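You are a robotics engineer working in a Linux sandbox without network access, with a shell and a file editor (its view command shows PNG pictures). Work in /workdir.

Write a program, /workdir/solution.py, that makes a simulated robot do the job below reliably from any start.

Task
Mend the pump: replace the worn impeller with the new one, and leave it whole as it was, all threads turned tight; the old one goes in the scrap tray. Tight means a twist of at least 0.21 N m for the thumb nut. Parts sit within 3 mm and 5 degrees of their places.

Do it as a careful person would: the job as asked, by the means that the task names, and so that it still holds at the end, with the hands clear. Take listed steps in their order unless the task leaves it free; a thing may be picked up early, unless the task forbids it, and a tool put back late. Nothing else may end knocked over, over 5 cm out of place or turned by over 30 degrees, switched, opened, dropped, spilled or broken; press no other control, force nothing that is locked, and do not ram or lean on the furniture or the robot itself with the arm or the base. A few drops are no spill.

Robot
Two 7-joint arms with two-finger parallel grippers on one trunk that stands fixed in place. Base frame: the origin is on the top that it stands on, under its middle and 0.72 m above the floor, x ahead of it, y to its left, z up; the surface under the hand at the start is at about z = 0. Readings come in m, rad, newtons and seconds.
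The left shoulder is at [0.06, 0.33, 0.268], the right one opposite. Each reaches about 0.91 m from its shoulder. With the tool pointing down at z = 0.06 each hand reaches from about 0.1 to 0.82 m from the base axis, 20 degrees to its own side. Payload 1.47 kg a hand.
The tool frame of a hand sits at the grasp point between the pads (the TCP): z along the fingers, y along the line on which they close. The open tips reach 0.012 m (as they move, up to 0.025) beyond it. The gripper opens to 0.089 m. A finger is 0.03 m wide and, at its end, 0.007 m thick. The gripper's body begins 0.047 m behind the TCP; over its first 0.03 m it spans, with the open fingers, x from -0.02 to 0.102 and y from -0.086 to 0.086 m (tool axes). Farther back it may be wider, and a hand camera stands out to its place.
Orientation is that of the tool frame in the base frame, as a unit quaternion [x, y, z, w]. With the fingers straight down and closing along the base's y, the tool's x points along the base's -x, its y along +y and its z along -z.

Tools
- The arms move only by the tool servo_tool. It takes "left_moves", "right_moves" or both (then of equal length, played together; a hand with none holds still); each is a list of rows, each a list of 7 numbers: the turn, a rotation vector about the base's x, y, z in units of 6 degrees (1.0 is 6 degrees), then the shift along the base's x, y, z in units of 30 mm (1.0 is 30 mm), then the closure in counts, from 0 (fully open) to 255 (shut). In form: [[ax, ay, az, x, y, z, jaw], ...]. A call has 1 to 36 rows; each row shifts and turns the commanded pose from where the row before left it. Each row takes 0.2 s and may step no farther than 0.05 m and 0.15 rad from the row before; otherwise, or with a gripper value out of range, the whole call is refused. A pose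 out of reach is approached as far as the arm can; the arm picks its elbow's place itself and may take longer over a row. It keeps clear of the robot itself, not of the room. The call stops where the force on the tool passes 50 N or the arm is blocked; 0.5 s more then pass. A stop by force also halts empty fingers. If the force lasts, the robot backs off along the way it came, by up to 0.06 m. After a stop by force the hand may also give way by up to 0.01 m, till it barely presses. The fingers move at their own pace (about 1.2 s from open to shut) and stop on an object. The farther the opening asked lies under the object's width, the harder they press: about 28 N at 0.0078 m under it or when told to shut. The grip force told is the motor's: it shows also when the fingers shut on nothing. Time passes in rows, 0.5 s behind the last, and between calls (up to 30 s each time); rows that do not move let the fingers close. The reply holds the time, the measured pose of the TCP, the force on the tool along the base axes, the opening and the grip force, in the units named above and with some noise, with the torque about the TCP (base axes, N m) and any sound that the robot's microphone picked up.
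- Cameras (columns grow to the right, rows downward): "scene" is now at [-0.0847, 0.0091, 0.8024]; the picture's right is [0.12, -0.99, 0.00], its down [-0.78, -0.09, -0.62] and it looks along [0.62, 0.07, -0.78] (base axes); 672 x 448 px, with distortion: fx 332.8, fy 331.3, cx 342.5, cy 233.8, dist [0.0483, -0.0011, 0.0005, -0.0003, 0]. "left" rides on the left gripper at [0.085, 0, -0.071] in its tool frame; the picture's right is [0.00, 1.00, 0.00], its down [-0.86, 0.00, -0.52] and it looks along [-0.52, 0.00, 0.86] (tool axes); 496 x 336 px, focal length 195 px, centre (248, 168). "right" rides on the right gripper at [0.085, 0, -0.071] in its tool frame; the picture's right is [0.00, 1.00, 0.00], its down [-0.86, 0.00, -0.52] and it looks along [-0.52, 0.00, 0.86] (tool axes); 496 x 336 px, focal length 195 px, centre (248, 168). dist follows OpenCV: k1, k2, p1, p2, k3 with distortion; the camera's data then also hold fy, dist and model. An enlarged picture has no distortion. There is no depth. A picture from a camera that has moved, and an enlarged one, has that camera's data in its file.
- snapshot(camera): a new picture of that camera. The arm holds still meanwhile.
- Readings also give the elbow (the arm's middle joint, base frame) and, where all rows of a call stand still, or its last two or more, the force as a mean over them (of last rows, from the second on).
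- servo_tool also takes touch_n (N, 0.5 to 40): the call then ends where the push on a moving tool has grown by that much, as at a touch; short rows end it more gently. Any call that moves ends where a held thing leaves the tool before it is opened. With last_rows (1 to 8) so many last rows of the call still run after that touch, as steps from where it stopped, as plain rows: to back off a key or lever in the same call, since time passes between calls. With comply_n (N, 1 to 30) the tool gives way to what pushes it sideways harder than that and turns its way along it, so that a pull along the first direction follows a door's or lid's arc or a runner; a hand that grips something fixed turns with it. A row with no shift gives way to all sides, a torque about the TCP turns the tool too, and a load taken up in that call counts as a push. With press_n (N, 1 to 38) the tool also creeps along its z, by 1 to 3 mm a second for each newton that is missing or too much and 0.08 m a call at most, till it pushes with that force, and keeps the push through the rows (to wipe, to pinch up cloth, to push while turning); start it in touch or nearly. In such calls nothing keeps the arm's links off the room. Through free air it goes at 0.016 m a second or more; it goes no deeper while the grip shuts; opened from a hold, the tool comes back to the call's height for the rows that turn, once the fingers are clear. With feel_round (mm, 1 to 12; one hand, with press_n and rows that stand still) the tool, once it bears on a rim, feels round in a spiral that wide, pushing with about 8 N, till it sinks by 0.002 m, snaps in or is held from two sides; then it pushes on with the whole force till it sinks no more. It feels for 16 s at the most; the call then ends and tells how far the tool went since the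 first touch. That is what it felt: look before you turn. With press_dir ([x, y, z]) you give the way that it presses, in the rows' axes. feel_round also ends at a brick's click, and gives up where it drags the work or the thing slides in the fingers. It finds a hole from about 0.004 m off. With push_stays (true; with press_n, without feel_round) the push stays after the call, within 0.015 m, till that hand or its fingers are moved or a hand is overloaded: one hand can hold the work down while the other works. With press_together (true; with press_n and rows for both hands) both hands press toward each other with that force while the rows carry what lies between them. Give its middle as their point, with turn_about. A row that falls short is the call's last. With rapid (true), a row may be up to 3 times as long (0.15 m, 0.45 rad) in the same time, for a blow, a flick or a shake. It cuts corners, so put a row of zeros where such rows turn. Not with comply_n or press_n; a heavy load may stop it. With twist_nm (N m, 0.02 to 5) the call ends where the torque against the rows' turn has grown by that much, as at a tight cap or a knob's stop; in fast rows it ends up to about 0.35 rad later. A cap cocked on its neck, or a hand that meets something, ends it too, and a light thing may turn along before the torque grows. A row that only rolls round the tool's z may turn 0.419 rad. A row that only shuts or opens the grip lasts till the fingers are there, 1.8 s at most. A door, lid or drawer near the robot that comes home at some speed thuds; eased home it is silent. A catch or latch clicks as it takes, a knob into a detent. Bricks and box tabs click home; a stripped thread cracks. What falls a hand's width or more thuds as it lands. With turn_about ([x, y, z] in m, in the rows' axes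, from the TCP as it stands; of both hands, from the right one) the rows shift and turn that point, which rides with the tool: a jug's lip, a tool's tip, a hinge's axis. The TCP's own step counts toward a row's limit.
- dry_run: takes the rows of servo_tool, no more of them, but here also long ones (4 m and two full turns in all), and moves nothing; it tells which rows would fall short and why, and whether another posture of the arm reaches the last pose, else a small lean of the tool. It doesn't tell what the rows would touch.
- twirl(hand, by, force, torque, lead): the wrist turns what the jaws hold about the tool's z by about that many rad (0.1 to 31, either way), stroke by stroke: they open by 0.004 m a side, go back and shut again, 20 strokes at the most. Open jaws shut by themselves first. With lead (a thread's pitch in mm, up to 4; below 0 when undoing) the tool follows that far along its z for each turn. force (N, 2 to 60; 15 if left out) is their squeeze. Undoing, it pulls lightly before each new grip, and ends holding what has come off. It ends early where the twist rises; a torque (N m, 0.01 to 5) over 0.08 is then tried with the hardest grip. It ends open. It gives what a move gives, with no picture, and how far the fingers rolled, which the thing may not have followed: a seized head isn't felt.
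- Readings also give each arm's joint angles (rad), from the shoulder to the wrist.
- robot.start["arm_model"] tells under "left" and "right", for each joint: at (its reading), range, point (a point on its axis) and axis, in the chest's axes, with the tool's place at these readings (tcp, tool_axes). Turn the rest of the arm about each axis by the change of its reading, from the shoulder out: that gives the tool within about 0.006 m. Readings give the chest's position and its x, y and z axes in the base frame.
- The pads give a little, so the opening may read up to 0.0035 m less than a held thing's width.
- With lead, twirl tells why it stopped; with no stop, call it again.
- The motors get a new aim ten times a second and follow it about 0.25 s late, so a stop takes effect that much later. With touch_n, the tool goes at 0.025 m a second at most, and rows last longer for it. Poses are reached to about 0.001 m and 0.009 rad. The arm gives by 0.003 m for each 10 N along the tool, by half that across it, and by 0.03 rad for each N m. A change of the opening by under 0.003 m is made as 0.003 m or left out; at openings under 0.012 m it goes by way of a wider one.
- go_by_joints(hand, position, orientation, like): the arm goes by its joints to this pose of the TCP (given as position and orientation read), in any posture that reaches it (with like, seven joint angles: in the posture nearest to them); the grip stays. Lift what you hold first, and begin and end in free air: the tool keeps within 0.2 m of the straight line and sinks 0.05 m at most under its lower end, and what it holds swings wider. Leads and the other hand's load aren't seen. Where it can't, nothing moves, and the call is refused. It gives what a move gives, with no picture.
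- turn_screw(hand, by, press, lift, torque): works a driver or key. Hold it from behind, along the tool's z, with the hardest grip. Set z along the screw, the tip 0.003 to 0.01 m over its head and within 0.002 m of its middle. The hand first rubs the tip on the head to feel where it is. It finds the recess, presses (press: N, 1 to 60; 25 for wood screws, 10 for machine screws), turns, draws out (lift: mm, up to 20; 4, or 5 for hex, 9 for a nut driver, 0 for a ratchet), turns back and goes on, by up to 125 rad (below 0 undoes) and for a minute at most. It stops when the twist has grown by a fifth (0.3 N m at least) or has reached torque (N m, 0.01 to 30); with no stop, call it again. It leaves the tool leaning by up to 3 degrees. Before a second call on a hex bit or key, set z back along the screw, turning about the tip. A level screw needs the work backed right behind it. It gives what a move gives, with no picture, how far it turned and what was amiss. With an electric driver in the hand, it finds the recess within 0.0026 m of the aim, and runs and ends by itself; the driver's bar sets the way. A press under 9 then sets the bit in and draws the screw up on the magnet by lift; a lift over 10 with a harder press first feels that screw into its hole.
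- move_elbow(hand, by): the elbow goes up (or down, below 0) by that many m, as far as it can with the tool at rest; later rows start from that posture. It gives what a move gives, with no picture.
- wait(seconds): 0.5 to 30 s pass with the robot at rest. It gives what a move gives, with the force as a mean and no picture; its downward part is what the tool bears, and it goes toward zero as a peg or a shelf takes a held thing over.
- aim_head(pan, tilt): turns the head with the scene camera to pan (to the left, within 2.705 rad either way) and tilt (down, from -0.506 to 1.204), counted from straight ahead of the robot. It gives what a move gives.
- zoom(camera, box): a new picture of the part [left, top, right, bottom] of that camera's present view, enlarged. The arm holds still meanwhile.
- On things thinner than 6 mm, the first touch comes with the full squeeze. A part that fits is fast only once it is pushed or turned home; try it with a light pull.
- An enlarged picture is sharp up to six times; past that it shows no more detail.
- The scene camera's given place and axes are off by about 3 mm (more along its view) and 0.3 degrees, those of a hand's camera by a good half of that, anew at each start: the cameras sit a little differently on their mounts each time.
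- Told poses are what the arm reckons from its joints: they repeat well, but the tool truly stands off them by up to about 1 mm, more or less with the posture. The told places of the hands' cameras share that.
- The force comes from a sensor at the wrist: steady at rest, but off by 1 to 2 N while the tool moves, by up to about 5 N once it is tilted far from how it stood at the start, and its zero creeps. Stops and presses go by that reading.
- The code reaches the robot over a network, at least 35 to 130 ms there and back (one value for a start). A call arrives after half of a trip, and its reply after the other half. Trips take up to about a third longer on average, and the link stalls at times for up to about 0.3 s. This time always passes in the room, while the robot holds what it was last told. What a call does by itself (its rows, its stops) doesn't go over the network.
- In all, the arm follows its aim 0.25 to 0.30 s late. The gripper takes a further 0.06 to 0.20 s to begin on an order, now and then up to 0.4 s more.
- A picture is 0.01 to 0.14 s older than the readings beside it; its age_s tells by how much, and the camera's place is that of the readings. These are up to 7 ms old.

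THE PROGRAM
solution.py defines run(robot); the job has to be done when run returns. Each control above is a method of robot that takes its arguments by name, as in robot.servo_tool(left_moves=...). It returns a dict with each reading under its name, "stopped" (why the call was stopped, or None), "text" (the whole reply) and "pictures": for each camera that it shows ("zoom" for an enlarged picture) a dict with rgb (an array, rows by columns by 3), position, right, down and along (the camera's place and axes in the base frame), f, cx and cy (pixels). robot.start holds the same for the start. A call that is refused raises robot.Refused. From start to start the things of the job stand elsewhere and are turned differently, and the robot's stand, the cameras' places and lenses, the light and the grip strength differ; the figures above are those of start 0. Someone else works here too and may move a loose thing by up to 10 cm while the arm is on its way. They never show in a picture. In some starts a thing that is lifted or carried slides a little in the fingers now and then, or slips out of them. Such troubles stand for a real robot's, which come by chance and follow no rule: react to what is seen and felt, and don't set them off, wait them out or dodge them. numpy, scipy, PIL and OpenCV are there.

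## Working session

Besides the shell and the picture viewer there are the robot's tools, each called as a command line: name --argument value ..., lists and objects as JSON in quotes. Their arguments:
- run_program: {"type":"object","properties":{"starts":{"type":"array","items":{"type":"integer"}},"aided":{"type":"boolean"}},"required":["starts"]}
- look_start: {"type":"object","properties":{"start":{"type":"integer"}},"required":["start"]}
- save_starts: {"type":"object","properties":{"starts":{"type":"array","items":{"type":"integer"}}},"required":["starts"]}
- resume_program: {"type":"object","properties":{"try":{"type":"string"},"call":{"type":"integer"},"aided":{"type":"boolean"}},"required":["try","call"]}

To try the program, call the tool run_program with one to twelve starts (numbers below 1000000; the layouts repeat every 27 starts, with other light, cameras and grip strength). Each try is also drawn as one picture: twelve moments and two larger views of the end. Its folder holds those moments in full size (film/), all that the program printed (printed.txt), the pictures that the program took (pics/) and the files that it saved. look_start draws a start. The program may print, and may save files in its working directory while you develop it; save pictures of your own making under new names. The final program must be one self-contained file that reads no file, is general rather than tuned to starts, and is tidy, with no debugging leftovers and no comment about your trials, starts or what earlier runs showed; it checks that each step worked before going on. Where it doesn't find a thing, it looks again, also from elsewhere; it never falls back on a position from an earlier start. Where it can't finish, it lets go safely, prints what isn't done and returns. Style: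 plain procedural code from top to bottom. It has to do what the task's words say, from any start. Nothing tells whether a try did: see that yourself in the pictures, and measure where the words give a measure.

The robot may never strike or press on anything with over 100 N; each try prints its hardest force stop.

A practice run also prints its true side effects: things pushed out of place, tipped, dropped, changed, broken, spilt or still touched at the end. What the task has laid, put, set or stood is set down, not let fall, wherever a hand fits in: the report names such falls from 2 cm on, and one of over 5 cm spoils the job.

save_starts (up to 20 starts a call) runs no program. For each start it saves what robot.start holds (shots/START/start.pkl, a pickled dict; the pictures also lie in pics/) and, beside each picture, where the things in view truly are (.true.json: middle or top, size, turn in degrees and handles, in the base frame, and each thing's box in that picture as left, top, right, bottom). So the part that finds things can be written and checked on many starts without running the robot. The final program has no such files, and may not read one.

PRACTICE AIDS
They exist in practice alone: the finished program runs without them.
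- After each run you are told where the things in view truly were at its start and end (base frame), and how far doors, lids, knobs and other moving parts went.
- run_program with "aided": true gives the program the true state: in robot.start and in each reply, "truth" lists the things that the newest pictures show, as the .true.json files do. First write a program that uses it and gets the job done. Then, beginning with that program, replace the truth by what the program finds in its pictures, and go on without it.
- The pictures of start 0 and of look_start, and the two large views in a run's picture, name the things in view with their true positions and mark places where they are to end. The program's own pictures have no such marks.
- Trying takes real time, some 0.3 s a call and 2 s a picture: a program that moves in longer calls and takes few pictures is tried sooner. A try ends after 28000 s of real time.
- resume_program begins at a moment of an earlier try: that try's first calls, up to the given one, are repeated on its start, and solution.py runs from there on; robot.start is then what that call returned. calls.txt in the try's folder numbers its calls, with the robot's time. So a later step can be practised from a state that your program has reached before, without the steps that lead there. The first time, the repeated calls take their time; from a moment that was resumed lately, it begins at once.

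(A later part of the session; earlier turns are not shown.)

```bash
cd /workdir; cat dev/p4_find.py
```

```text
# ---------------------------------------------------------------- finding things

def likeliest(sights):
    return max(sights, key=lambda sight: sight[0], default=(0.0, None, None))


def patches(view, mask, height, sizes):
    """Places, at this height, of the patches of a mask that are of a size between these two."""
    _, _, stats, middles = cv2.connectedComponentsWithStats(mask.astype(np.uint8))
    places = [back_project(view, middle, height) for middle in middles[1:]]
    return [place for place, area in zip(places, stats[1:, cv2.CC_STAT_AREA])
            if sizes[0] < np.sqrt(area) * pixel_size(view, place) < sizes[1] and apart(place) < 1.1]


def spot_pump(views):
    """Score, place and yaw of the likeliest pair of red nuts with the cover between them."""
    sights = []
    for view in views:
        for a, b in combinations(patches(view, is_red(view.lab), NUT.seat + 0.012, (0.013, 0.04)), 2):
            if abs(apart(a, b) - 2 * STUD_OFFSET) < 0.014:
                places = lattice((a + b) / 2 * [1, 1, 0] + COVER.seat * UP, 0.006, 0.002)
                score, at, _ = best_match(view, PUMP, places, [upright(bearing(a - b))], 0.002)
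                sights.append((score, at, bearing(a - b)))
    return likeliest(sights)


def bare_bench(view, cells):
    """The pixels that show bare bench, and its colour; most of these map cells are taken to be bare."""
    smooth = cv2.GaussianBlur(view.lab, (0, 0), 1.2)
    points = GRID[cells][::7]
    pixels = project(view, points)
    x, y = pixels[in_frame(view, pixels) & ~view.hidden(points)].astype(int).T
    if len(x) < 20:
        return np.zeros(smooth.shape[:2], bool), np.median(smooth, (0, 1))
    colour = np.median(smooth[y, x], 0)
    slope = np.sqrt((np.array(np.gradient(smooth, axis=(0, 1))) ** 2).sum((0, -1)))
    alike = (np.linalg.norm(smooth[..., 1:] - colour[1:], axis=-1) < 6) & (abs(smooth[..., 0] / colour[0] - 0.95) < 0.3)
    regions, _ = ndimage.label(ndimage.binary_opening(alike & (slope < 1.1), iterations=2))
    votes = np.bincount(regions[y, x], minlength=regions.max() + 1)
    votes[0] = 0
    return (votes > 0.08 * len(x))[regions], colour


def mapped(view, mask, height=0.0):
    """A mask of pixels, laid onto the map at this height."""
    pixels = project(view, GRID + height * UP)
    return (sample(mask.astype(np.float32), pixels) > 0.5) & in_frame(view, pixels)


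def on_map(image, points):
    cells = np.round((points[..., :2] - GRID[0, 0, :2]) / CELL).astype(int)
    cells = np.clip(cells, 0, np.array(image.shape) - 1)
    return image[cells[..., 0], cells[..., 1]]


def spot_tray(job, views):
    """Score, place and yaw of the likeliest yellow square with bench round it."""
    evidence = np.zeros(GRID.shape[:2])
    for view in views:
        yellow, bare = is_yellow(view.lab), bare_bench(view, job.bare)[0]
        evidence += mapped(view, yellow, TRAY_FLOOR) & mapped(view, yellow, TRAY_RIM - 0.003)
        evidence -= 9 * (mapped(view, bare) | mapped(view, bare, TRAY_RIM))
    evidence = np.sign(evidence)
    offsets = lattice(np.zeros(3), 0.14, CELL).reshape(57, 57, 3).transpose(1, 0, 2)
    best = (0.0, None, None)
    for yaw in np.radians(np.arange(0, 90, 6)):
        size = abs(offsets @ upright(yaw).as_matrix()).max(-1) - TRAY_WIDTH / 2
        inside, around = size < -0.002, (size > 0) & (size < 0.02)
        scores = cv2.filter2D(evidence, -1, inside / inside.sum() - 0.4 * around / around.sum())
        scores[apart(GRID, job.pump.at) > 0.5] = 0
        cell = np.unravel_index(scores.argmax(), scores.shape)
        if scores[cell] > best[0]:
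            best = (scores[cell], GRID[cell].copy(), yaw)
    return best


def coloured_like(view, part, bench, shaded=False):
    """The pixels that could belong to this part; white in the shade looks grey."""
    if part.colour == "red":
        return is_red(view.lab)
    if part.colour == "brown":
        return is_brown(view.lab)
    neutral = np.linalg.norm(view.lab[..., 1:] - bench[1:], axis=-1) < 18
    return neutral & (view.lab[..., 0] > bench[0] * (1.1 if part.colour == "white" and not shaded else 0.7))


def share_of(view, mask, points):
    """For each row of points, the share of them that the mask covers."""
    chunks = np.array_split(project(view, points), 1 + len(points) // 10000)
    return np.concatenate([sample(mask.astype(np.float32), chunk).mean(1) for chunk in chunks])


def spot_part(job, views, part, around, span):
    """Score, place and yaw of the likeliest sight of a part that stands on the bench."""
    kind, sights = part.kind, []
    free = lattice(around * [1, 1, 0], span, 0.003)
    free = free[apart(free, job.pump.at) > 0.07]
    for place in part.not_at + [other.at for other in job.parts if other is not part and not other.lost]:
        free = free[apart(free, place) > 0.02]
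    circle = np.array([level(angle) for angle in np.arange(12) * np.pi / 6]) * min(kind.radius, 0.05)
    body = np.concatenate([0.7 * circle + 0.3 * kind.height * UP, 0.15 * circle + kind.height * UP])
    for view in views:
        places = free[in_frame(view, project(view, free))]
        if len(places) == 0:
            continue
        bare, bench = bare_bench(view, job.bare)
        coloured = share_of(view, coloured_like(view, part, bench), places[:, None] + body)
        alone = share_of(view, bare, places[:, None] + circle * (1.3 + 0.015 / kind.radius))
        looks = 0.3 * np.minimum(coloured / 0.6, 1) + 0.2 * np.minimum(alone / 0.4, 1) - 0.2
        likely = np.argsort(-looks)[:max((looks > 0.1).sum(), 1)]
        shape = PLATE if kind is COVER else kind
        field = edge_field(view, kind, max(0.8, 0.0016 / pixel_size(view, around)))
        scores = outline_scores(view, field, shape, places[likely], upright(0.0)) + looks[likely]
        at, turn = places[likely[scores.argmax()]], upright(0.0)
        if kind is COVER:
            turns = [upright(yaw) for yaw in np.radians(np.arange(0, 180, 3))]
            _, at, turn = best_match(view, COVER, lattice(at, 0.006, 0.002), turns, 0.003)
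        sights.append((scores.max(), at, yaw_of(turn)))
    return likeliest(sights)


def vantages(job, hand, around):
    """Take a hand, high over the bench, to one place after another from where it sees `around`."""
    offset = around - SHOULDER[hand]
    azimuth, radius = np.clip(bearing(offset), -1.6, 1.6), np.clip(apart(offset), 0.3, 0.52)
    for swing, farther, spin in ((-0.2, 0.0, -1.6), (0.2, 0.0, 1.6), (0.0, 0.08, 0.0), (0.0, -0.08, -2.5 * SIDE[hand])):
        take_hand(job, hand)
        vantage = pose_of(hand, [azimuth + swing, max(radius + farther, 0.3), LOOKOUT, spin, 0.0])
        poses = route(hand, present_stance(job, hand), vantage, LOOKOUT)
        if can_follow(job, hand, poses):
            job.jaw[hand] = 0.0
            follow(job, hand, poses)
            yield hand


def hands_for(job, place):
    """Both hands, first the one at work unless the place is far from it."""
    return sorted(SIDE, key=lambda hand: max(apart(place, SHOULDER[hand]), 0.6) - 0.05 * (hand == job.hand))


def look_around(job, around):
    """Views of a place, one after the other: from the hands high above it, and from the head."""
    for hand in hands_for(job, around):
        for _ in vantages(job, hand, around):
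            yield snapshot(job, hand)
        park(job, hand)
        call(job, "aim_head", pan=float(np.clip(bearing(around), -1.3, 1.3)),
             tilt=float(min(np.arctan2(0.8, apart(around) + 0.08), 1.2)))
        yield snapshot(job, "scene")


def search(job, name, spot, enough, around, views):
    """The place and yaw that `spot` finds in these views, or else in a new one."""
    for seen in chain([views], ([view] for view in look_around(job, around))):
        score, at, yaw = spot(seen)
        if score >= enough:
            return at, yaw
    raise Setback(f"the {name} is not to be seen")


def find_tray(job, views):
    at, job.tray.yaw = search(job, "scrap tray", lambda seen: spot_tray(job, seen), 0.55, job.pump.at, views)
    job.tray.at = at + TRAY_FLOOR * UP


def in_tray(job, at, margin=0.0):
    return abs(upright(job.tray.yaw).inv().apply(at - job.tray.at)[:2]).max() < TRAY_WIDTH / 2 - margin


def place_pump(job, pump):
    """Work out from the pump's place where each part sits on it."""
    job.pump = pump
    ear = STUD_OFFSET * level(pump.yaw)
    for part, offset in zip(job.parts, (ear, -ear, 0, 0, 0)):
        part.seat[:] = pump.at * [1, 1, 0] + offset + part.kind.seat * UP


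def survey(job):
    """Swing the arms out of the way, and find the pump, the bare bench, the tray and the new impeller."""
    pictures = job.robot.start["pictures"]
    views = [view_of(pictures["scene"])] + [hand_view(job, hand, pictures[hand]) for hand in SIDE]
    for hand in SIDE:
        park(job, hand)
    views.append(snapshot(job, "scene"))
    at, job.cover.yaw = search(job, "pump", spot_pump, 0.45, np.array([0.4, 0.0, 0.0]), views)
    place_pump(job, SimpleNamespace(at=at, yaw=job.cover.yaw))
    job.bare = abs(apart(GRID, at) - 0.17) < 0.07
    job.bare = np.any([mapped(view, bare_bench(view, job.bare)[0]) for view in views], axis=0)
    find_tray(job, views)
    job.new.at, _ = search(job, job.new.name, lambda seen: spot_part(job, seen, job.new, at, 0.4), 0.8, at, views)
    known = (apart(GRID, at) < 0.13) | (apart(GRID, job.tray.at) < 0.125) | (apart(GRID, job.new.at) < 0.07)
    job.headroom = CELL * ndimage.distance_transform_edt(ndimage.binary_closing(job.bare | known, iterations=3))


# ---------------------------------------------------------------- finding a part that fell or was moved

def marks(job, view, part, around):
    """Per pixel, how surely it shows the part's colour or, of the cover, its dark bore."""
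    def blurred(mask, size):
        return cv2.GaussianBlur(mask.astype(np.float32), (0, 0), size / pixel_size(view, around))

    bare, bench = bare_bench(view, job.bare)
    if part.kind is COVER:
        bore = view.lab[..., 0] < 0.7 * bench[0]
        return 1.3 * (blurred(bore, 0.004) - blurred(bore, 0.018))
    return blurred(coloured_like(view, part, bench, shaded=True) & ~bare, 0.004)


def marked_points(kind, tilt):
    """Points of a part that show its mark from above when it lies at this tilt; the first is the surest."""
    if kind is IMPELLER:
        disc = [0.027 * level(angle) + 0.003 * UP for angle in np.arange(8) * np.pi / 4]
        return np.array([0.008 * UP, 0.022 * UP, 0.028 * UP, 0.034 * UP, *disc])
    return np.array([UP * (kind.waist if kind is NUT else kind.height * (tilt < np.pi / 2))])


def marked_places(job, views, strengths, part, around):
    """Places near `around`, and not on the other parts, where all views show the part's mark."""
    step = 0.002 if part.kind is NUT else 0.003
    places = lattice(around * [1, 1, 0], 0.08, step) + np.arange(0.005, 0.14, step)[:, None, None] * UP
    sure = np.ones(places.shape[:2], bool)
    for view, strength in zip(views, strengths):
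        pixels = project(view, places)
        sure &= (sample(strength, pixels) > 0.55) & in_frame(view, pixels)
    for other in job.parts:
        if other is not part and other.colour == part.colour and not other.lost:
            sure &= np.linalg.norm(places - other.at - other.kind.waist * UP, axis=-1) > 1.6 * other.kind.radius
    places = places[sure]
    return places[::1 + len(places) // 12000]


def fit_lying(job, views, part, around):
    """Find a part in two views, whichever way it lies. Gives None if nothing has its colour."""
    def covered(places, turn):
        points = places[:, None] + turn.apply(marked_points(part.kind, tilt_of(turn)))
        return np.min([share_of(view, (2 * strength).clip(0, 1), points)
                       for view, strength in zip(views, strengths)], axis=0)

    strengths = [marks(job, view, part, around) for view in views]
    marked = marked_places(job, views, strengths, part, around)
    if len(marked) == 0:
        return None
    shape = PLATE if part.kind is COVER else part.kind
    fields = [edge_field(view, shape, max(1.0, 0.06 * part.kind.width / pixel_size(view, around))) for view in views]
    guesses, steps = [], 12 if part.kind is NUT else 18
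    for tilt in np.linspace(0, np.pi, steps + 1):
        for yaw in np.linspace(0, 2 * np.pi, max(1, round(2 * steps * np.sin(tilt))), endpoint=False):
            turn = Rot.from_euler("ZY", [yaw, tilt])
            places = marked - turn.apply(marked_points(part.kind, tilt)[0])
            cover = covered(places, turn)
            places, cover = places[cover > cover.max() - 0.1], cover[cover > cover.max() - 0.1]
            scores = np.array([outline_scores(view, field, shape, places, turn) for view, field in zip(views, fields)])
            guesses.append((scores.max(1).sum() + cover.max(), places[scores.sum(0).argmax()], turn))
    fits = []
    for _, at, turn in sorted(guesses, key=lambda guess: -guess[0])[:6]:
        fit = fit_outline(views, shape, at, turn, np.array([0.005, 0.005, 0.005, 0.1, 0.1, 0.1]),
                          np.array([0.001, 0.001, 0, 0, 0, 0]))
        fit.share *= covered(fit.at[None], fit.turn)[0] ** 2
        if part.kind is COVER:
            turns = [fit.turn * upright(yaw) for yaw in np.radians(np.arange(0, 180, 2))]
            fit.turn = best_match(remounted(views[0], fit.mount), COVER, fit.at[None], turns, 0.003)[2]
        fits.append(fit)
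    return max(fits, key=lambda fit: fit.share)


def examine(job, part, around):
    """Look at a place from several sides; gives the part's place and turn if it lies there, else None."""
    views, fits = [], []
    for hand in islice(chain(*[vantages(job, hand, around) for hand in hands_for(job, around)]), 4):
        view = close_up(job, hand, around * [1, 1, 0] + 0.04 * UP, part.kind.radius + 0.07)
        for other in views:
            fit = fit_lying(job, [other, view], part, around)
            if fit and fit.share > 0.6:
                return fit
            fits += [fit] if fit and fit.share > 0.47 else []
        views.append(view)
    return max(fits, key=lambda fit: fit.share, default=None)


def stray_places(job, view, part):
    """Places on the bench that show the part's mark and where no other part stands, the nearest first."""
    known = [other.at + other.kind.waist * UP for other in job.parts if other is not part and not other.lost]
    bench = ndimage.binary_dilation(job.bare | (job.headroom > 0), iterations=8)
    sizes = (0.035, 0.09) if part.kind is IMPELLER else (0.012, 0.04)
    places = [place for place in patches(view, marks(job, view, part, part.at) > 0.55, part.kind.waist, sizes)
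              if on_map(bench, place)
              and all(apart(back_project(view, project(view, place), at[2]), at) > 0.02 for at in known)]
    return sorted(places, key=lambda place: apart(place, part.at))


def locate(job, part):
    """The place and turn of a part that is not where it was."""
    examined = []
    for view in look_around(job, part.at):
        if part.kind is not NUT:
            score, at, yaw = spot_part(job, [view], part, part.at, 0.3)
            if score >= 0.8:
                return SimpleNamespace(at=at, turn=upright(yaw))
        for place in [part.at] * (part.kind is not NUT) + stray_places(job, view, part):
            if all(apart(place, other) > 0.04 for other in examined):
                examined.append(place)
                fit = examine(job, part, place)
                if fit:
                    return fit
    raise Setback(f"the {part.name} is not to be seen")
```

```bash
cd /workdir; cat dev/p5_plan.py
```

```text
# ---------------------------------------------------------------- choosing a hand, a grip and a place

def grip_for(kind, lean, heading=0.0):
    """The tool's pose in the frame of the upright part that it holds."""
    turn = attitude(heading, lean)
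    return (kind.tips + HALF_FINGER * abs(np.sin(lean))) * UP - TIP * turn.apply(UP), turn


def holding(grip, foot, yaw):
    """The tool's pose when the part stands at `foot`."""
    return foot + upright(yaw).apply(grip[0]), upright(yaw) * grip[1]


def held_at(job, hand, part):
    """The place and turn of the part in the hand."""
    position, turn = tool_pose(job, hand)
    own = turn * part.grip[1].inv()
    return position - own.apply(part.grip[0]), own


def obstacles(job, part, foot):
    """Upright cylinders (x, y, radius, top) that a hand must keep clear of with the part at `foot`."""
    things = [(shoulder, 0.065, 0.34) for shoulder in SHOULDER.values()] + [(POLE, 0.06, 1.0)]
    astray = apart(foot, part.seat) > 0.005
    if astray:
        things += [(job.pump.at, 0.053, COVER.seat), (job.pump.at, 0.09, 0.008)]
        things += [(nut.seat, radius, top) for nut in job.nuts for radius, top in ((0.018, COVER.seat), (0.003, STUD_TOP))]
    for other in job.parts:
        if other is not part and not other.lost and (astray or not other.seated):
            radius = 0.053 if other.kind is COVER and other.seated else other.kind.radius
            things += [(other.at, radius, other.at[2] + other.kind.tips - 0.005),
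                       (other.at, other.kind.width / 2, other.at[2] + other.kind.height)]
    if in_tray(job, foot, -0.02):
        rim = [level(angle) / abs(level(angle)).max() for angle in np.arange(96) * np.pi / 48]
        things += [(job.tray.at + point, 0.003, TRAY_RIM) for point in upright(job.tray.yaw).apply(rim) * 0.073]
    else:
        things.append((job.tray.at, 0.09, TRAY_RIM))
    return np.array([[*at[:2], radius, top] for at, radius, top in things])


def efforts(job, hand, part, grip, foot, yaws):
    """How awkward it is to hold the part at `foot` at each yaw; 0 is easy, over 15 not worth a try."""
    turned = Rot.from_rotvec(np.outer(yaws, UP))
    positions, axes = foot + turned.apply(grip[0]), (turned * grip[1]).as_matrix()
    shape = HAND_SHAPE[:, :3].copy()
    shape[:4, 1] += np.sign(shape[:4, 1]) * (part.pinch.width - NUT.width) / 2
    shape[:4, 2] += tip_reach(part.pinch.width) - TIP
    balls = positions[:, None] + (axes @ shape.T).transpose(0, 2, 1)

    wrists = balls[:, -1] - SHOULDER[hand]
    reach = np.hypot(apart(wrists) - 0.076, wrists[:, 2])
    effort = np.maximum(0.24 - reach, reach - 0.56).clip(0) / 0.03 + 20 * ((reach < 0.14) | (reach > 0.645))

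    headings = yaws + heading_and_lean(grip[1])[0]
    spins = abs(wrap(headings - bearing(foot - SHOULDER[hand]) - SIDE[hand] * SPIN_MIDDLE))
    effort += 0.1 * spins + (spins - 2.0).clip(0) * 2 + 20 * (spins > SPIN_LIMIT)
    for place, heading in job.snags:
        effort += 5 * (apart(place, positions) < 0.05) * np.exp(-(wrap(headings - heading) / 0.5) ** 2)

    things = obstacles(job, part, foot)
    gaps = np.hypot((apart(balls[:, :, None], things) - things[:, 2]).clip(0),
                    (balls[:, :, None, 2] - things[:, 3]).clip(0)).min(-1) - HAND_SHAPE[:, 3]
    effort += ((0.025 - gaps).clip(0) / 0.01).sum(1) + 10 * (gaps < -0.003).any(1)
    return effort + ((HAND_SHAPE[:, 3] + 0.02 - on_map(job.headroom, balls)).clip(0) / 0.1).sum(1)


def yaws_for(job, hand, part, foot):
    """The ways round that the part may be put at `foot`. One that is still to be turned over goes crosswise."""
    if part.lost:
        return bearing(foot - SHOULDER[hand]) + np.array([-1.9, -1.6, -1.3, 1.3, 1.6, 1.9])
    if part.pinch is COVER:
        return (job.pump.yaw if foot is part.seat else part.yaw) + np.array([0, np.pi])
    return HEADINGS


def way_to(job, hand, part, grip, foot, first=()):
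    """The easiest yaw at which the hand can bring the part to `foot` after the poses `first`, or None."""
    yaws = yaws_for(job, hand, part, foot)
    start = stance_of(hand, first[-1], SIDE[hand] * SPIN_MIDDLE) if first else present_stance(job, hand)
    turning = abs(wrap(yaws + heading_and_lean(grip[1])[0] - start[0] - start[3]))
    effort = efforts(job, hand, part, grip, foot, yaws) + turning * (1.5 if part.kind is COVER else 0.3)
    for k in np.argsort(effort)[:12]:
        onward = route(hand, start, holding(grip, foot, yaws[k]), travel_height(job, part))
        if effort[k] < 15 and can_follow(job, hand, [*first, *onward]):
            return yaws[k]
    return None


def way_down(job, hand, grasp):
    """Poses that lead the open hand over a grasp and down to it."""
    return route(hand, present_stance(job, hand), raised(grasp, HOVER), travel_height(job)) + [grasp]


def by_hand(job, options):
    """The options (cost, hand, ...) in order of cost, hand by hand; each hand is made ready in its turn."""
    options = sorted(options, key=lambda option: option[0])
    for hand in dict.fromkeys(option[1] for option in options):
        take_hand(job, hand)
        yield from [option[1:] for option in options if option[1] == hand][:40]


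def choose_grasp(job, part, goal):
    """A hand, grip and yaw to take the part with and, if there is a goal, to bring it there; or None."""
    straight = goal is part.seat or (part.seated and part.kind is not IMPELLER)
    options, dead_ends = [], set()
    for hand, lean in product(SIDE, (0.0,) if straight else part.kind.leans):
        grip = grip_for(part.kind, lean)
        headings = yaws_for(job, hand, part, part.at.copy())
        effort = efforts(job, hand, part, grip, part.at, headings) + 3 * abs(lean) + 2 * (hand != job.hand)
        if goal is not None:
            effort += efforts(job, hand, part, grip, goal, yaws_for(job, hand, part, goal)).min()
        options += [(cost, hand, lean, heading) for cost, heading in zip(effort, headings) if cost < 17]
    for hand, lean, heading in by_hand(job, options):
        yaw = part.yaw if part.kind is COVER else heading
        grip = grip_for(part.kind, lean, heading - yaw)
        poses = way_down(job, hand, holding(grip, part.at, yaw))
        if (hand, lean) not in dead_ends and can_follow(job, hand, poses):
            if goal is None or way_to(job, hand, part, grip, goal, poses) is not None:
                return hand, grip, yaw
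            dead_ends.add((hand, lean))
    return None


def free_spots(job, hand, part):
    """Places on the bare bench for the part in this hand, the handiest first."""
    spots = GRID[::3, ::3].reshape(-1, 3)
    spots = spots[(apart(spots, job.pump.at) < 0.4) & (apart(spots, job.tray.at) > 0.1)]
    room = np.minimum(on_map(CELL * ndimage.distance_transform_edt(job.bare), spots), on_map(job.headroom, spots))
    things = np.vstack([obstacles(job, part, np.zeros(3))] + [[*at[:2], 0.03, 0] for at, _ in job.snags])
    room = np.minimum(room, (apart(spots[:, None], things) - things[:, 2]).min(1)) - part.kind.radius
    goal = job.tray.at if part is job.worn else part.seat
    cost = apart(spots, part.seat) + 3 * ((0.12 if part.lost else 0.05) - room).clip(0) + 10 * (room < 0.015)
    cost += sum(2 * (0.3 - apart(spots, column)).clip(0) for column in (POLE, *SHOULDER.values()))

    def effort_at_goal(user):
        return 2 * (user != hand) + min(efforts(job, user, part, grip_for(part.kind, lean), goal, HEADINGS).min()
                                        + 3 * abs(lean) for lean in (part.kind.leans if part is job.worn else (0.0,)))

    for user in {hand, min(SIDE, key=effort_at_goal)}:
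        cost += 3 * (abs(apart(spots, SHOULDER[user]) - 0.46) - (0.06 if part.lost else 0.13)).clip(0)
    chosen = []
    for k in np.argsort(cost):
        if cost[k] < 10 and len(chosen) < 8 and all(apart(spots[k], spot) > 0.05 for spot in chosen):
            chosen.append(spots[k])
    return chosen


def waist_height(kind, tilt):
    """How high a part's waist is as it stands upright, lies on its side or stands on its head."""
    return np.interp(tilt, [0, np.pi / 2, np.pi], [kind.waist, kind.radius, kind.height - kind.waist])


def righting_grips(kind, tilt):
    """Ways to take a part that lies at this tilt and to set it down, upright if one move will do it.

    Each way has a cost, the camera's side (0: the one that the part's top points to, pi: the other),
    the grip about the waist, the grip about the spot under it once it is set down, and the tilt then.
    """
    def over_corner(lean, ahead, depth):
        return HALF_FINGER * abs(np.sin(lean)) + ahead * np.sin(lean) + depth * np.cos(lean)

    ends = (0.0, np.pi / 2, np.pi) if kind is NUT else (0.0,)
    for side, end, put_lean, ahead in product((0.0, np.pi), ends, LEANS, (0.0, -0.006, 0.006, -0.011, 0.011)):
        take_lean = put_lean - np.cos(side) * (tilt - end)
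        if -0.56 < take_lean < 1.12:
            lean, room = (take_lean, waist_height(kind, tilt)) if kind is NUT else (put_lean, kind.waist)
            depth = min(0.012, (room - kind.tips - over_corner(lean, ahead, 0.0)) / np.cos(lean))
            height = max(waist_height(kind, end), over_corner(put_lean, ahead, depth))
            fall = height - waist_height(kind, end)
            if depth > 0.002 and fall < 0.009:
                take, put, pinch = attitude(0.0, take_lean), attitude(0.0, put_lean), [ahead, 0, TIP - depth]
                cost = 9 * end + 2 * (abs(take_lean) + abs(put_lean)) + 100 * abs(ahead) + 400 * (fall - depth)
                yield cost, side, (-take.apply(pinch), take), (height * UP - put.apply(pinch), put), end


def edge_reach(edge):
    """The point of an edge pinch in the tool's frame."""
    return (tip_reach(edge.width) - EDGE_DEPTH) * UP


def turning_grips(kind, tilt):
    """Ways like those of `righting_grips` to take an overturned part by its edge and stand it on the far edge."""
    edge, reach = kind.edge, edge_reach(kind.edge)
    for side, take_lean in product((0.0, np.pi), LEANS):
        put_lean = take_lean + np.cos(side) * (tilt - ON_EDGE)
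        if edge.least_lean < put_lean < 1.45:
            take, put = attitude(0.0, take_lean), attitude(0.0, put_lean)
            pinch = (kind.radius - edge.arm * np.cos(ON_EDGE)) * level(side) + edge.arm * np.sin(ON_EDGE) * UP
            cost = 2 * (take_lean ** 2 + put_lean ** 2)
            yield cost, side, (-take.apply(reach), take), (pinch - put.apply(reach), put), 0.0


def handles(part, turn):
    """The points that a part, turned so, can be pinched at; each with the sides that its top leans to, and its tilt."""
    if part.pinch is COVER.edge:
        ears = zip((1, -1), turn.apply([[1, 0, 0], [-1, 0, 0]]))
        return [(part.pinch.point * [end, 1, 1], np.array([bearing(ear)]), np.pi - np.arcsin(ear[2])) for end, ear in ears]
    sides = HEADINGS if np.sin(tilt_of(turn)) < 0.01 else np.array([bearing(turn.apply(UP))])
    return [(part.pinch.point if part.pinch.arm else part.kind.waist * UP, sides, tilt_of(turn))]


def choose_righting(job, part, lying):
    """A hand, a point of the part, a heading, two grips and the final tilt for setting down a part that lies so."""
    overturned = part.kind is not NUT and tilt_of(lying.turn) > ON_EDGE + 0.1
    part.pinch, options = part.kind.edge if overturned else part.kind, []
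    for hand, (point, sides, tilt) in product(SIDE, handles(part, lying.turn)):
        for cost, side, take, put, end in (turning_grips if overturned else righting_grips)(part.kind, tilt):
            effort = efforts(job, hand, part, take, lying.at + lying.turn.apply(point), sides + side)
            options += [(cost + own + 2 * (hand != job.hand), hand, point, heading, take, put, end)
                        for own, heading in zip(effort, sides + side) if own < 22]
    for hand, point, heading, take, put, end in by_hand(job, options):
        if can_follow(job, hand, way_down(job, hand, holding(take, lying.at + lying.turn.apply(point), heading))):
            return hand, point, heading, take, put, end
    raise Setback(f"neither hand can get at the {part.name}")
```

```bash
cd /workdir; cat dev/p6_steps.py
```

```text
# ---------------------------------------------------------------- measuring the pump

def roll_range(job, hand):
    """How far the last joint can turn either way, both at the present place and just over it."""
    ends, up = [], rows_through(job, hand, [raised(tool_pose(job, hand), HOVER)])
    for limit in (-SPIN_LIMIT, SPIN_LIMIT):
        angle = limit - spin_joint(job, hand)
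        rows = roll_rows(job, hand, angle)
        free = len(rows)
        for first in ([], up):
            short = first_short_row(job, hand, first + rows)
            free = free if short is None else min(free, max(short - len(first) - 0.5, 0))
        ends.append(spin_joint(job, hand) + angle * free / len(rows))
    if ends[1] - ends[0] < 1.0:
        raise snagged(job, hand, f"the {hand} wrist has no room to turn")
    return ends


def calibrate(job, hand):
    """From over the pump, look at it from three sides to learn where it is and how the camera sits on the hand."""
    low, high = roll_range(job, hand)
    position, views = tool_pose(job, hand)[0], []
    job.mount.pop(hand, None)
    for spin, rise in zip(np.linspace(low, high, 7)[1::2], (0.02, 0.0, 0.01)):
        play(job, hand, roll_rows(job, hand, spin - spin_joint(job, hand)))
        follow(job, hand, [(position + rise * UP, tool_pose(job, hand)[1])])
        views.append(close_up(job, hand, job.pump.at + 0.02 * UP, 0.103))
    fits = [fit_resting(view, PUMP, job.pump.at, upright(job.pump.yaw), 0.021) for view in views]
    fit = fit_outline(views, PUMP, np.mean([fit.at for fit in fits], axis=0),
                      max(fits, key=lambda fit: fit.share).turn, np.array([0.005, 0.005, 0, 0, 0, 0.05]),
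                      np.array([0.002, 0.002, 0.003, 0.003, 0.003, 0.003]))
    if fit.share < 0.6:
        raise Setback(f"the {hand} camera's views of the pump do not agree")
    job.mount[hand], job.pump_seen[hand] = fit.mount, SimpleNamespace(at=fit.at, yaw=yaw_of(fit.turn))
    place_pump(job, job.pump_seen[hand])
    job.cover.yaw = job.pump.yaw


def measure_pump(job):
    """Let each hand that reaches the pump measure it; the one that is better placed comes last."""
    for hand in sorted(SIDE, key=lambda hand: -abs(apart(job.pump.at, SHOULDER[hand]) - 0.48)):
        if hand not in job.pump_seen:
            take_hand(job, hand)
            outward = bearing(job.pump.at - SHOULDER[hand])
            over = holding(grip_for(COVER, 0.0), job.pump.at + HOVER * UP, outward - SIDE[hand] * 0.9)
            poses = route(hand, present_stance(job, hand), over, travel_height(job))
            if can_follow(job, hand, poses):
                job.jaw[hand] = 0.0
                follow(job, hand, poses)
                calibrate(job, hand)
    if not job.pump_seen:
        raise Setback("neither hand reaches the pump")


# ---------------------------------------------------------------- handling a part

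def look_down(job, hand, kind, at, turn, grasp, span):
    """Take the open hand over a grasp and measure from there where the part is. Gives None if it is not there."""
    job.jaw[hand] = 0.0
    travel(job, hand, raised(grasp, HOVER))
    view = close_up(job, hand, at + turn.apply(0.5 * kind.height * UP), kind.radius + 0.02)
    fit = fit_resting(view, kind, at, turn, span)
    return fit if fit.share > (0.7 if kind is NUT and tilt_of(turn) < 0.1 else 0.45) else None


def approach(job, hand, part, grasp):
    """From over a grasp, bring the open fingers round the part, the last of the way along their length."""
    play(job, hand, jaw_rows(job, hand, part.pinch.width + (0.012 if part.kind is NUT else 0.018)))
    for distance in (0.045, 0.0):
        pose = grasp[0] - distance * grasp[1].apply(UP), grasp[1]
        if feel(job, hand, pose, 6):
            raise snagged(job, hand, f"the fingers met something on the way to the {part.name}")
        settle(job, hand, pose)


def shut_on(job, hand, part):
    if not holds(job, hand, part):
        play(job, hand, jaw_rows(job, hand, 0.0))
    if not holds(job, hand, part):
        raise Setback(f"the fingers missed the {part.name}")


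def lift_off(job, hand, part):
    """Raise the part in the hand clear of its pin, or off the bench and out from under the pump's rim and ears."""
    on_pump, part.seated = part.at[2] > 0.04, False
    lift = max(part.kind.mouth + 0.006 - part.at[2], 0.008) if on_pump else 0.008
    if feel(job, hand, raised(tool_pose(job, hand), lift), 36 if on_pump and part.kind is not NUT else 8):
        raise Setback(f"the {part.name} does not lift")
    overhang = part.kind.radius + max(0.065 - apart(part.at, job.pump.at),
                                      *(0.028 - apart(part.at, nut.seat) for nut in job.nuts))
    if not on_pump and overhang > 0:
        position, turn = tool_pose(job, hand)
        feel(job, hand, (position + (overhang + 0.005) * level(bearing(part.at - job.pump.at)), turn), 8)


def pick_up(job, part, goal=None):
    """Take a part off the pump or the bench. Gives the hand, or None if none can bring it to `goal`."""
    for _ in range(4):
        if part.lost:
            retrieve(job, part)
        choice = choose_grasp(job, part, goal)
        if choice is None:
            return None
        hand, grip, yaw = choice
        fit = look_down(job, hand, part.kind, part.at, upright(yaw), holding(grip, part.at, yaw),
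                        0.006 if part.seated else 0.018)
        if fit:
            break
        part.lost, part.not_at = True, part.not_at + [part.at]
    else:
        raise Setback(f"the {part.name} is not where it seemed to be")
    part.at, part.yaw = fit.at, yaw_of(fit.turn)
    approach(job, hand, part, holding(grip, part.at, part.yaw))
    if part.kind is NUT and part.seated:
        unscrew(job, hand, part)
    shut_on(job, hand, part)
    position, turn = tool_pose(job, hand)
    if part.kind is not COVER:
        part.yaw = heading_and_lean(turn)[0]
    own = upright(part.yaw).inv()
    part.grip, part.not_at, job.held = (own.apply(position - part.at) * [1, 0, 1], own * turn), [], part
    lift_off(job, hand, part)
    return hand


def let_go(job, hand, part):
    """Open the fingers round a part that stands by itself, and rise clear of it."""
    at, turn = held_at(job, hand, part)
    part.at, part.yaw, job.held = at, yaw_of(turn), None
    play(job, hand, jaw_rows(job, hand, part.pinch.width + 0.012))
    if feel(job, hand, raised(tool_pose(job, hand), 0.03), 8):
        raise Setback(f"the fingers caught on the {part.name}")


def swing_down(job, hand, part, foot):
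    """Lay a part that stands on its far edge on its foot, by an arc about that edge; it swivels in the fingers."""
    position, turn = tool_pose(job, hand)
    (heading, lean), reach, arm = heading_and_lean(turn), edge_reach(part.pinch), part.pinch.arm
    pinch = position + turn.apply(reach)
    tilts = np.linspace(np.arcsin(min(pinch[2] / arm, 0.98)), np.arcsin((EDGE_DEPTH + 0.003) / arm), 9)
    arc = arm * (np.outer(np.sin(tilts), UP) - np.outer(np.cos(tilts), level(bearing(pinch - foot))))
    turns = [attitude(heading, lean * min(share, 1)) for share in np.linspace(2, 0, 9)]
    poses = [(pinch + point - arc[0] - turn.apply(reach), turn) for point, turn in zip(arc, turns)]
    play(job, hand, rows_through(job, hand, poses[1:], 0.005, 0.06), touch_n=25)


def lower(job, hand, part, foot, yaw):
    """From over `foot`, set the part down there and let go of it."""
    pose = holding(part.grip, foot, yaw)
    touched = feel(job, hand, raised(pose, 0.012), 4) or feel(job, hand, raised(pose, -0.012), 4, 0.002)
    if part.pinch.arm:
        swing_down(job, hand, part, foot)
    elif not touched or held_at(job, hand, part)[0][2] > foot[2] + 0.011:
        raise snagged(job, hand, f"the {part.name} found no firm footing")
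    let_go(job, hand, part)
    part.at = foot.copy() if part.pinch.arm else np.append(part.at[:2], foot[2])


def put_on_bench(job, hand, part):
    for spot in free_spots(job, hand, part):
        yaw = way_to(job, hand, part, part.grip, spot)
        if yaw is not None:
            travel(job, hand, raised(holding(part.grip, spot, yaw), 0.05))
            return lower(job, hand, part, spot, yaw)
    raise Setback(f"there is no room on the bench for the {part.name}")


def set_aside(job, part):
    """Move a part from where it is to a handy place on the bench."""
    hand = pick_up(job, part)
    if hand is None:
        raise Setback(f"neither hand can get at the {part.name}")
    put_on_bench(job, hand, part)


def carry(job, part, goal, rise):
    """Bring a part to `rise` over its goal, by way of the bench if need be. Gives the hand and the yaw."""
    hand = pick_up(job, part, goal)
    if hand is None:
        set_aside(job, part)
        hand = pick_up(job, part, goal)
    yaw = None if hand is None else way_to(job, hand, part, part.grip, goal)
    if yaw is None:
        raise Setback(f"neither hand can bring the {part.name} to its place")
    travel(job, hand, raised(holding(part.grip, goal, yaw), rise))
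    return hand, yaw


# ---------------------------------------------------------------- picking up after a fall

def settled(job, part, found):
    """A measured place and turn, evened out to the nearest way in which the part can lie on something level."""
    tilt, axis = tilt_of(found.turn), found.turn.apply(UP)
    waist = found.at + part.kind.waist * axis
    step, leeway = (np.pi / 2, 0.4) if part.kind is NUT else (np.pi, 0.1)
    even = round(tilt / step) * step
    if abs(tilt - even) > leeway:
        return found
    turn = Rot.from_euler("ZY", [bearing(axis) if np.sin(even) > 0.5 else yaw_of(found.turn), even])
    lying = TRAY_FLOOR * in_tray(job, waist) + waist_height(part.kind, even)
    if abs(waist[2] - lying) < (0.003 if apart(waist, job.pump.at) < 0.1 else 0.015):
        waist[2] = lying
    return SimpleNamespace(at=waist - turn.apply(part.kind.waist * UP), turn=turn)


def stand_up(job, part, lying):
    """Take a part as it lies and set it on the bench, upright or nearer to it."""
    hand, point, heading, take, put, end = choose_righting(job, part, lying)
    grasp = holding(take, lying.at + lying.turn.apply(point), heading)
    fit = look_down(job, hand, part.kind, lying.at, lying.turn, grasp, 0.009)
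    if fit is None:
        raise snagged(job, hand, f"the {part.name} does not lie as it seemed to")
    heading += (fit.turn * lying.turn.inv()).as_rotvec()[2]
    approach(job, hand, part, holding(take, fit.at + fit.turn.apply(point), heading))
    shut_on(job, hand, part)
    part.grip, part.yaw, part.lost, part.not_at, job.held = put, heading, end > 0, [], part
    lift_off(job, hand, part)
    if not rise(job, hand, travel_height(job, part) + part.kind.width):
        raise Setback(f"the {part.name} is caught")
    put_on_bench(job, hand, part)
    part.lost = True


def retrieve(job, part):
    """Find a part that fell or was moved, and see to it that it stands upright, on the bench or on its pin."""
    kind = part.kind
    for _ in range(6):
        found = settled(job, part, locate(job, part))
        part.at, part.yaw, part.pinch = found.at.copy(), yaw_of(found.turn), kind
        standing = tilt_of(found.turn) < 0.01
        part.seated = standing and apart(part.at, part.seat) < 0.004 and kind.seat - 0.006 < part.at[2] < kind.rest + 0.004
        if part.seated:
            part.at[2] = np.clip(part.at[2], kind.seat, kind.rest)
        handy = min(efforts(job, hand, part, grip_for(kind, 0.0), part.at, HEADINGS).min() for hand in SIDE) < 8
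        if part.seated or (standing and part.at[2] < 0.001 and (handy or kind is not NUT)):
            part.lost = False
            return
        stand_up(job, part, found)
    raise Setback(f"the {part.name} cannot be stood up")


# ---------------------------------------------------------------- the threads

def regrip(job, hand, nut, axis, spin):
    """Let go of a nut, roll the last joint to `spin`, centre on the nut's axis and grip again."""
    play(job, hand, jaw_rows(job, hand, NUT.width + 0.009))
    if play(job, hand, roll_rows(job, hand, spin - spin_joint(job, hand)), twist_nm=0.4):
        raise Setback(f"the fingers met something beside the {nut.name}")
    follow(job, hand, [(axis, attitude(heading_and_lean(tool_pose(job, hand)[1])[0]))], 0.01)
    shut_on(job, hand, nut)


def unscrew(job, hand, nut):
    """Turn a nut that stands between the fingers until a light pull lifts it."""
    low, high = roll_range(job, hand)
    axis, risen = tool_pose(job, hand)[0] + 0.001 * UP, 0.0
    for _ in range(int(10 * 2 * np.pi / (high - low)) + 1):
        regrip(job, hand, nut, axis + risen * UP, low)
        play(job, hand, roll_rows(job, hand, high - low))
        risen = min(risen + PITCH * (high - low) / (2 * np.pi), NUT.rest - nut.at[2])
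        before = tool_pose(job, hand)
        if not feel(job, hand, raised(before, 0.008), 8):
            nut.at = nut.at + (risen + tool_pose(job, hand)[0][2] - before[0][2]) * UP
            return
    raise Setback(f"the {nut.name} does not come off its thread")


def run_down(job, hand, nut, axis, low, high):
    """Turn a nut clockwise, stroke by stroke, until it begins to bind."""
    for _ in range(int(9 * 2 * np.pi / (high - low)) + 1):
        regrip(job, hand, nut, axis, high)
        down = [[0, 0, 0, 0, 0, -PITCH / 0.03, job.jaw[hand]]]
        if play(job, hand, down + roll_rows(job, hand, low - high), twist_nm=0.15):
            return
    raise Setback(f"the {nut.name} does not take its thread")


def screw_tight(job, hand, nut):
    """Turn home a nut that stands on its stud between the fingers, until it has twice withstood the twist."""
    axis = holding(grip_for(NUT, 0.0), nut.seat, 0.0)[0] + 0.004 * UP     # the fingertips keep off the cover
    (low, high), withstood = roll_range(job, hand), 0
    for twist in TIGHT_TWISTS:
        if not withstood:
            run_down(job, hand, nut, axis, low, high)
        regrip(job, hand, nut, axis, (low + high) / 2)
        reply = call(job, "twirl", hand=hand, by=4.0, force=30, lead=PITCH * 1000, torque=twist)
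        withstood += "rose to the torque" in reply["text"]
        play(job, hand, jaw_rows(job, hand, NUT.width + 0.012))
        if withstood == 2:
            return
    raise Setback(f"the {nut.name} does not turn tight")


# ---------------------------------------------------------------- the steps of the job

def check_grip(job, hand, part):
    """See whether the part has slid in the fingers, and allow for it."""
    at, turn = held_at(job, hand, part)
    view = close_up(job, hand, at + 0.5 * part.kind.height * UP, part.kind.radius + 0.012)
    fit = fit_held(view, part, at, turn)
    if fit.share < 0.5:
        raise Setback(f"the {part.name} sits askew in the fingers")
    position, tool = tool_pose(job, hand)
    across, offset = tool.apply([0, 1, 0]), position - fit.at
    part.grip = fit.turn.inv().apply(offset - (offset @ across) * across), fit.turn.inv() * tool


def sink(job, hand, part, over):
    """Let the part down from the pose `over`, pushing harder only once it is well on its pin. Tells whether it got on."""
    kind = part.kind
    for force in (4, 6, 8) if kind is NUT else (4, 6, 8, 14, 25, 38):
        height = held_at(job, hand, part)[0][2]
        if height < kind.rest + 0.0015 or (force > 8 and height > kind.mouth - 0.005):
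            break
        position, turn = tool_pose(job, hand)
        if force > 8:
            follow(job, hand, [(np.append(over[0][:2], position[2]), turn)])
        feel(job, hand, raised(tool_pose(job, hand), kind.rest - 0.003 - force / 2500 - height), force, 0.002)
    return held_at(job, hand, part)[0][2] < kind.mouth - 0.005


def push_on(job, hand, part, yaw):
    """From over its seat, find the pin with the part and push it down on it."""
    check_grip(job, hand, part)
    for ahead, aside in PROBES:
        over = part.seat + upright(yaw).apply([ahead, aside, part.kind.mouth + 0.006 - part.kind.seat])
        settle(job, hand, holding(part.grip, over, yaw))
        if sink(job, hand, part, holding(part.grip, over, yaw)):
            return
        feel(job, hand, holding(part.grip, over, yaw), 8)
    raise Setback(f"the {part.name} does not find its pin")


def check_seated(job, hand, part):
    """Look at a part that has been put on the pump and measure how it sits."""
    kind, heading = part.kind, heading_and_lean(tool_pose(job, hand)[1])[0]
    part.at, part.yaw = part.seat.copy(), job.pump.yaw
    travel(job, hand, raised(holding(grip_for(kind, 0.0), part.seat, heading), HOVER))
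    play(job, hand, jaw_rows(job, hand, FULL_OPENING))
    view = close_up(job, hand, part.seat + 0.5 * kind.height * UP, kind.radius + 0.02)
    _, at, turn = best_match(view, kind, part.seat + np.outer(np.arange(30) / 1000, UP), [upright(part.yaw)], 0.0015)
    fit = fit_outline([view], kind, at, turn, np.array([0.0005, 0.0005, 0.005, 0, 0, 0.01]))
    if fit.share < 0.5 or apart(fit.at, part.seat) > 0.003 or abs(fit.at[2] - kind.seat) > 0.003:
        part.lost = True
        raise Setback(f"the {part.name} does not sit right")


def refit(job, part):
    """Put a part on the pump; a nut is turned tight."""
    hand, yaw = carry(job, part, part.seat, part.kind.mouth + 0.015 - part.kind.seat)
    push_on(job, hand, part, yaw)
    part.seated = True
    if part.kind is NUT:
        part.at, part.lost, job.held = part.seat.copy(), True, None
        screw_tight(job, hand, part)
        part.lost = False
    else:
        let_go(job, hand, part)
    check_seated(job, hand, part)


def scrap(job, part):
    """Lay a part in the scrap tray."""
    hand, yaw = carry(job, part, job.tray.at, 0.08)
    for _ in range(3):
        expected = job.tray.at
        find_tray(job, [snapshot(job, hand)])
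        if apart(job.tray.at, expected) < 0.015:
            break
        yaw = way_to(job, hand, part, part.grip, job.tray.at)
        if yaw is None:
            raise Setback("the scrap tray is out of this hand's reach")
        travel(job, hand, raised(holding(part.grip, job.tray.at, yaw), 0.08))
    lower(job, hand, part, job.tray.at, yaw)
    fit = look_down(job, hand, part.kind, part.at, upright(yaw), holding(part.grip, part.at, yaw), 0.018)
    find_tray(job, [snapshot(job, hand)])
    if fit is None or not in_tray(job, fit.at, 0.03):
        part.lost = True
        raise Setback(f"the {part.name} is not in the scrap tray")


def recover(job):
    """After a setback, free the hand: stand what it holds on the bench, and rise."""
    hand, part = job.hand, job.held
    if hand is None:
        return
    if part and rise(job, hand, travel_height(job, part)):
        put_on_bench(job, hand, part)
        part.lost = True
    elif part:
        part.at, part.lost, job.held = tool_pose(job, hand)[0] * [1, 1, 0], True, None
    play(job, hand, jaw_rows(job, hand, job.now[hand + "_gripper_width"] + 0.01))
    if not rise(job, hand, travel_height(job)):
        raise Setback("the hand is caught")


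def persist(job, step, *arguments):
    """Do a step, and after a setback start it afresh. Tells whether it got done."""
    for attempt in range(8):
        try:
            if attempt:
                recover(job)
            step(job, *arguments)
            return True
        except Setback as setback:
            print("Setback:", setback)
    return False


def withdraw(job):
    """Let go safely and take the hand clear of the work."""
    recover(job)
    if job.hand:
        park(job, job.hand)


def new_part(name, kind, colour, seated):
    seat = np.zeros(3)
    return SimpleNamespace(name=name, kind=kind, colour=colour, seat=seat, at=seat, yaw=0.0, seated=seated,
                           lost=False, not_at=[], pinch=kind, grip=None)


def run(robot):
    nuts = [new_part("thumb nut", NUT, "red", True) for _ in range(2)]
    cover = new_part("pump cover", COVER, "grey", True)
    worn = new_part("worn impeller", IMPELLER, "brown", True)
    new = new_part("new impeller", IMPELLER, "white", False)
    job = SimpleNamespace(
        robot=robot, now=dict(robot.start), jaw={"left": 0.0, "right": 0.0}, hand=None, held=None,
        mount={}, pump_seen={}, tray=SimpleNamespace(), snags=[],
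        nuts=nuts, cover=cover, worn=worn, new=new, parts=[*nuts, cover, worn, new])
    steps = [("find the pump, the tray and the new impeller", survey),
             ("measure the pump", measure_pump),
             ("take off the first nut", set_aside, nuts[0]),
             ("take off the second nut", set_aside, nuts[1]),
             ("take off the cover", set_aside, cover),
             ("lay the worn impeller in the scrap tray", scrap, worn),
             ("fit the new impeller", refit, new),
             ("fit the cover", refit, cover),
             ("fit and tighten the first nut", refit, nuts[0]),
             ("fit and tighten the second nut", refit, nuts[1])]
    while steps and persist(job, *steps[0][1:]):
        steps.pop(0)
    undone = [step[0] for step in steps] + ([] if persist(job, withdraw) else ["take the hands clear"])
    print("Not done: " + "; ".join(undone) if undone else "The pump is mended.")
```

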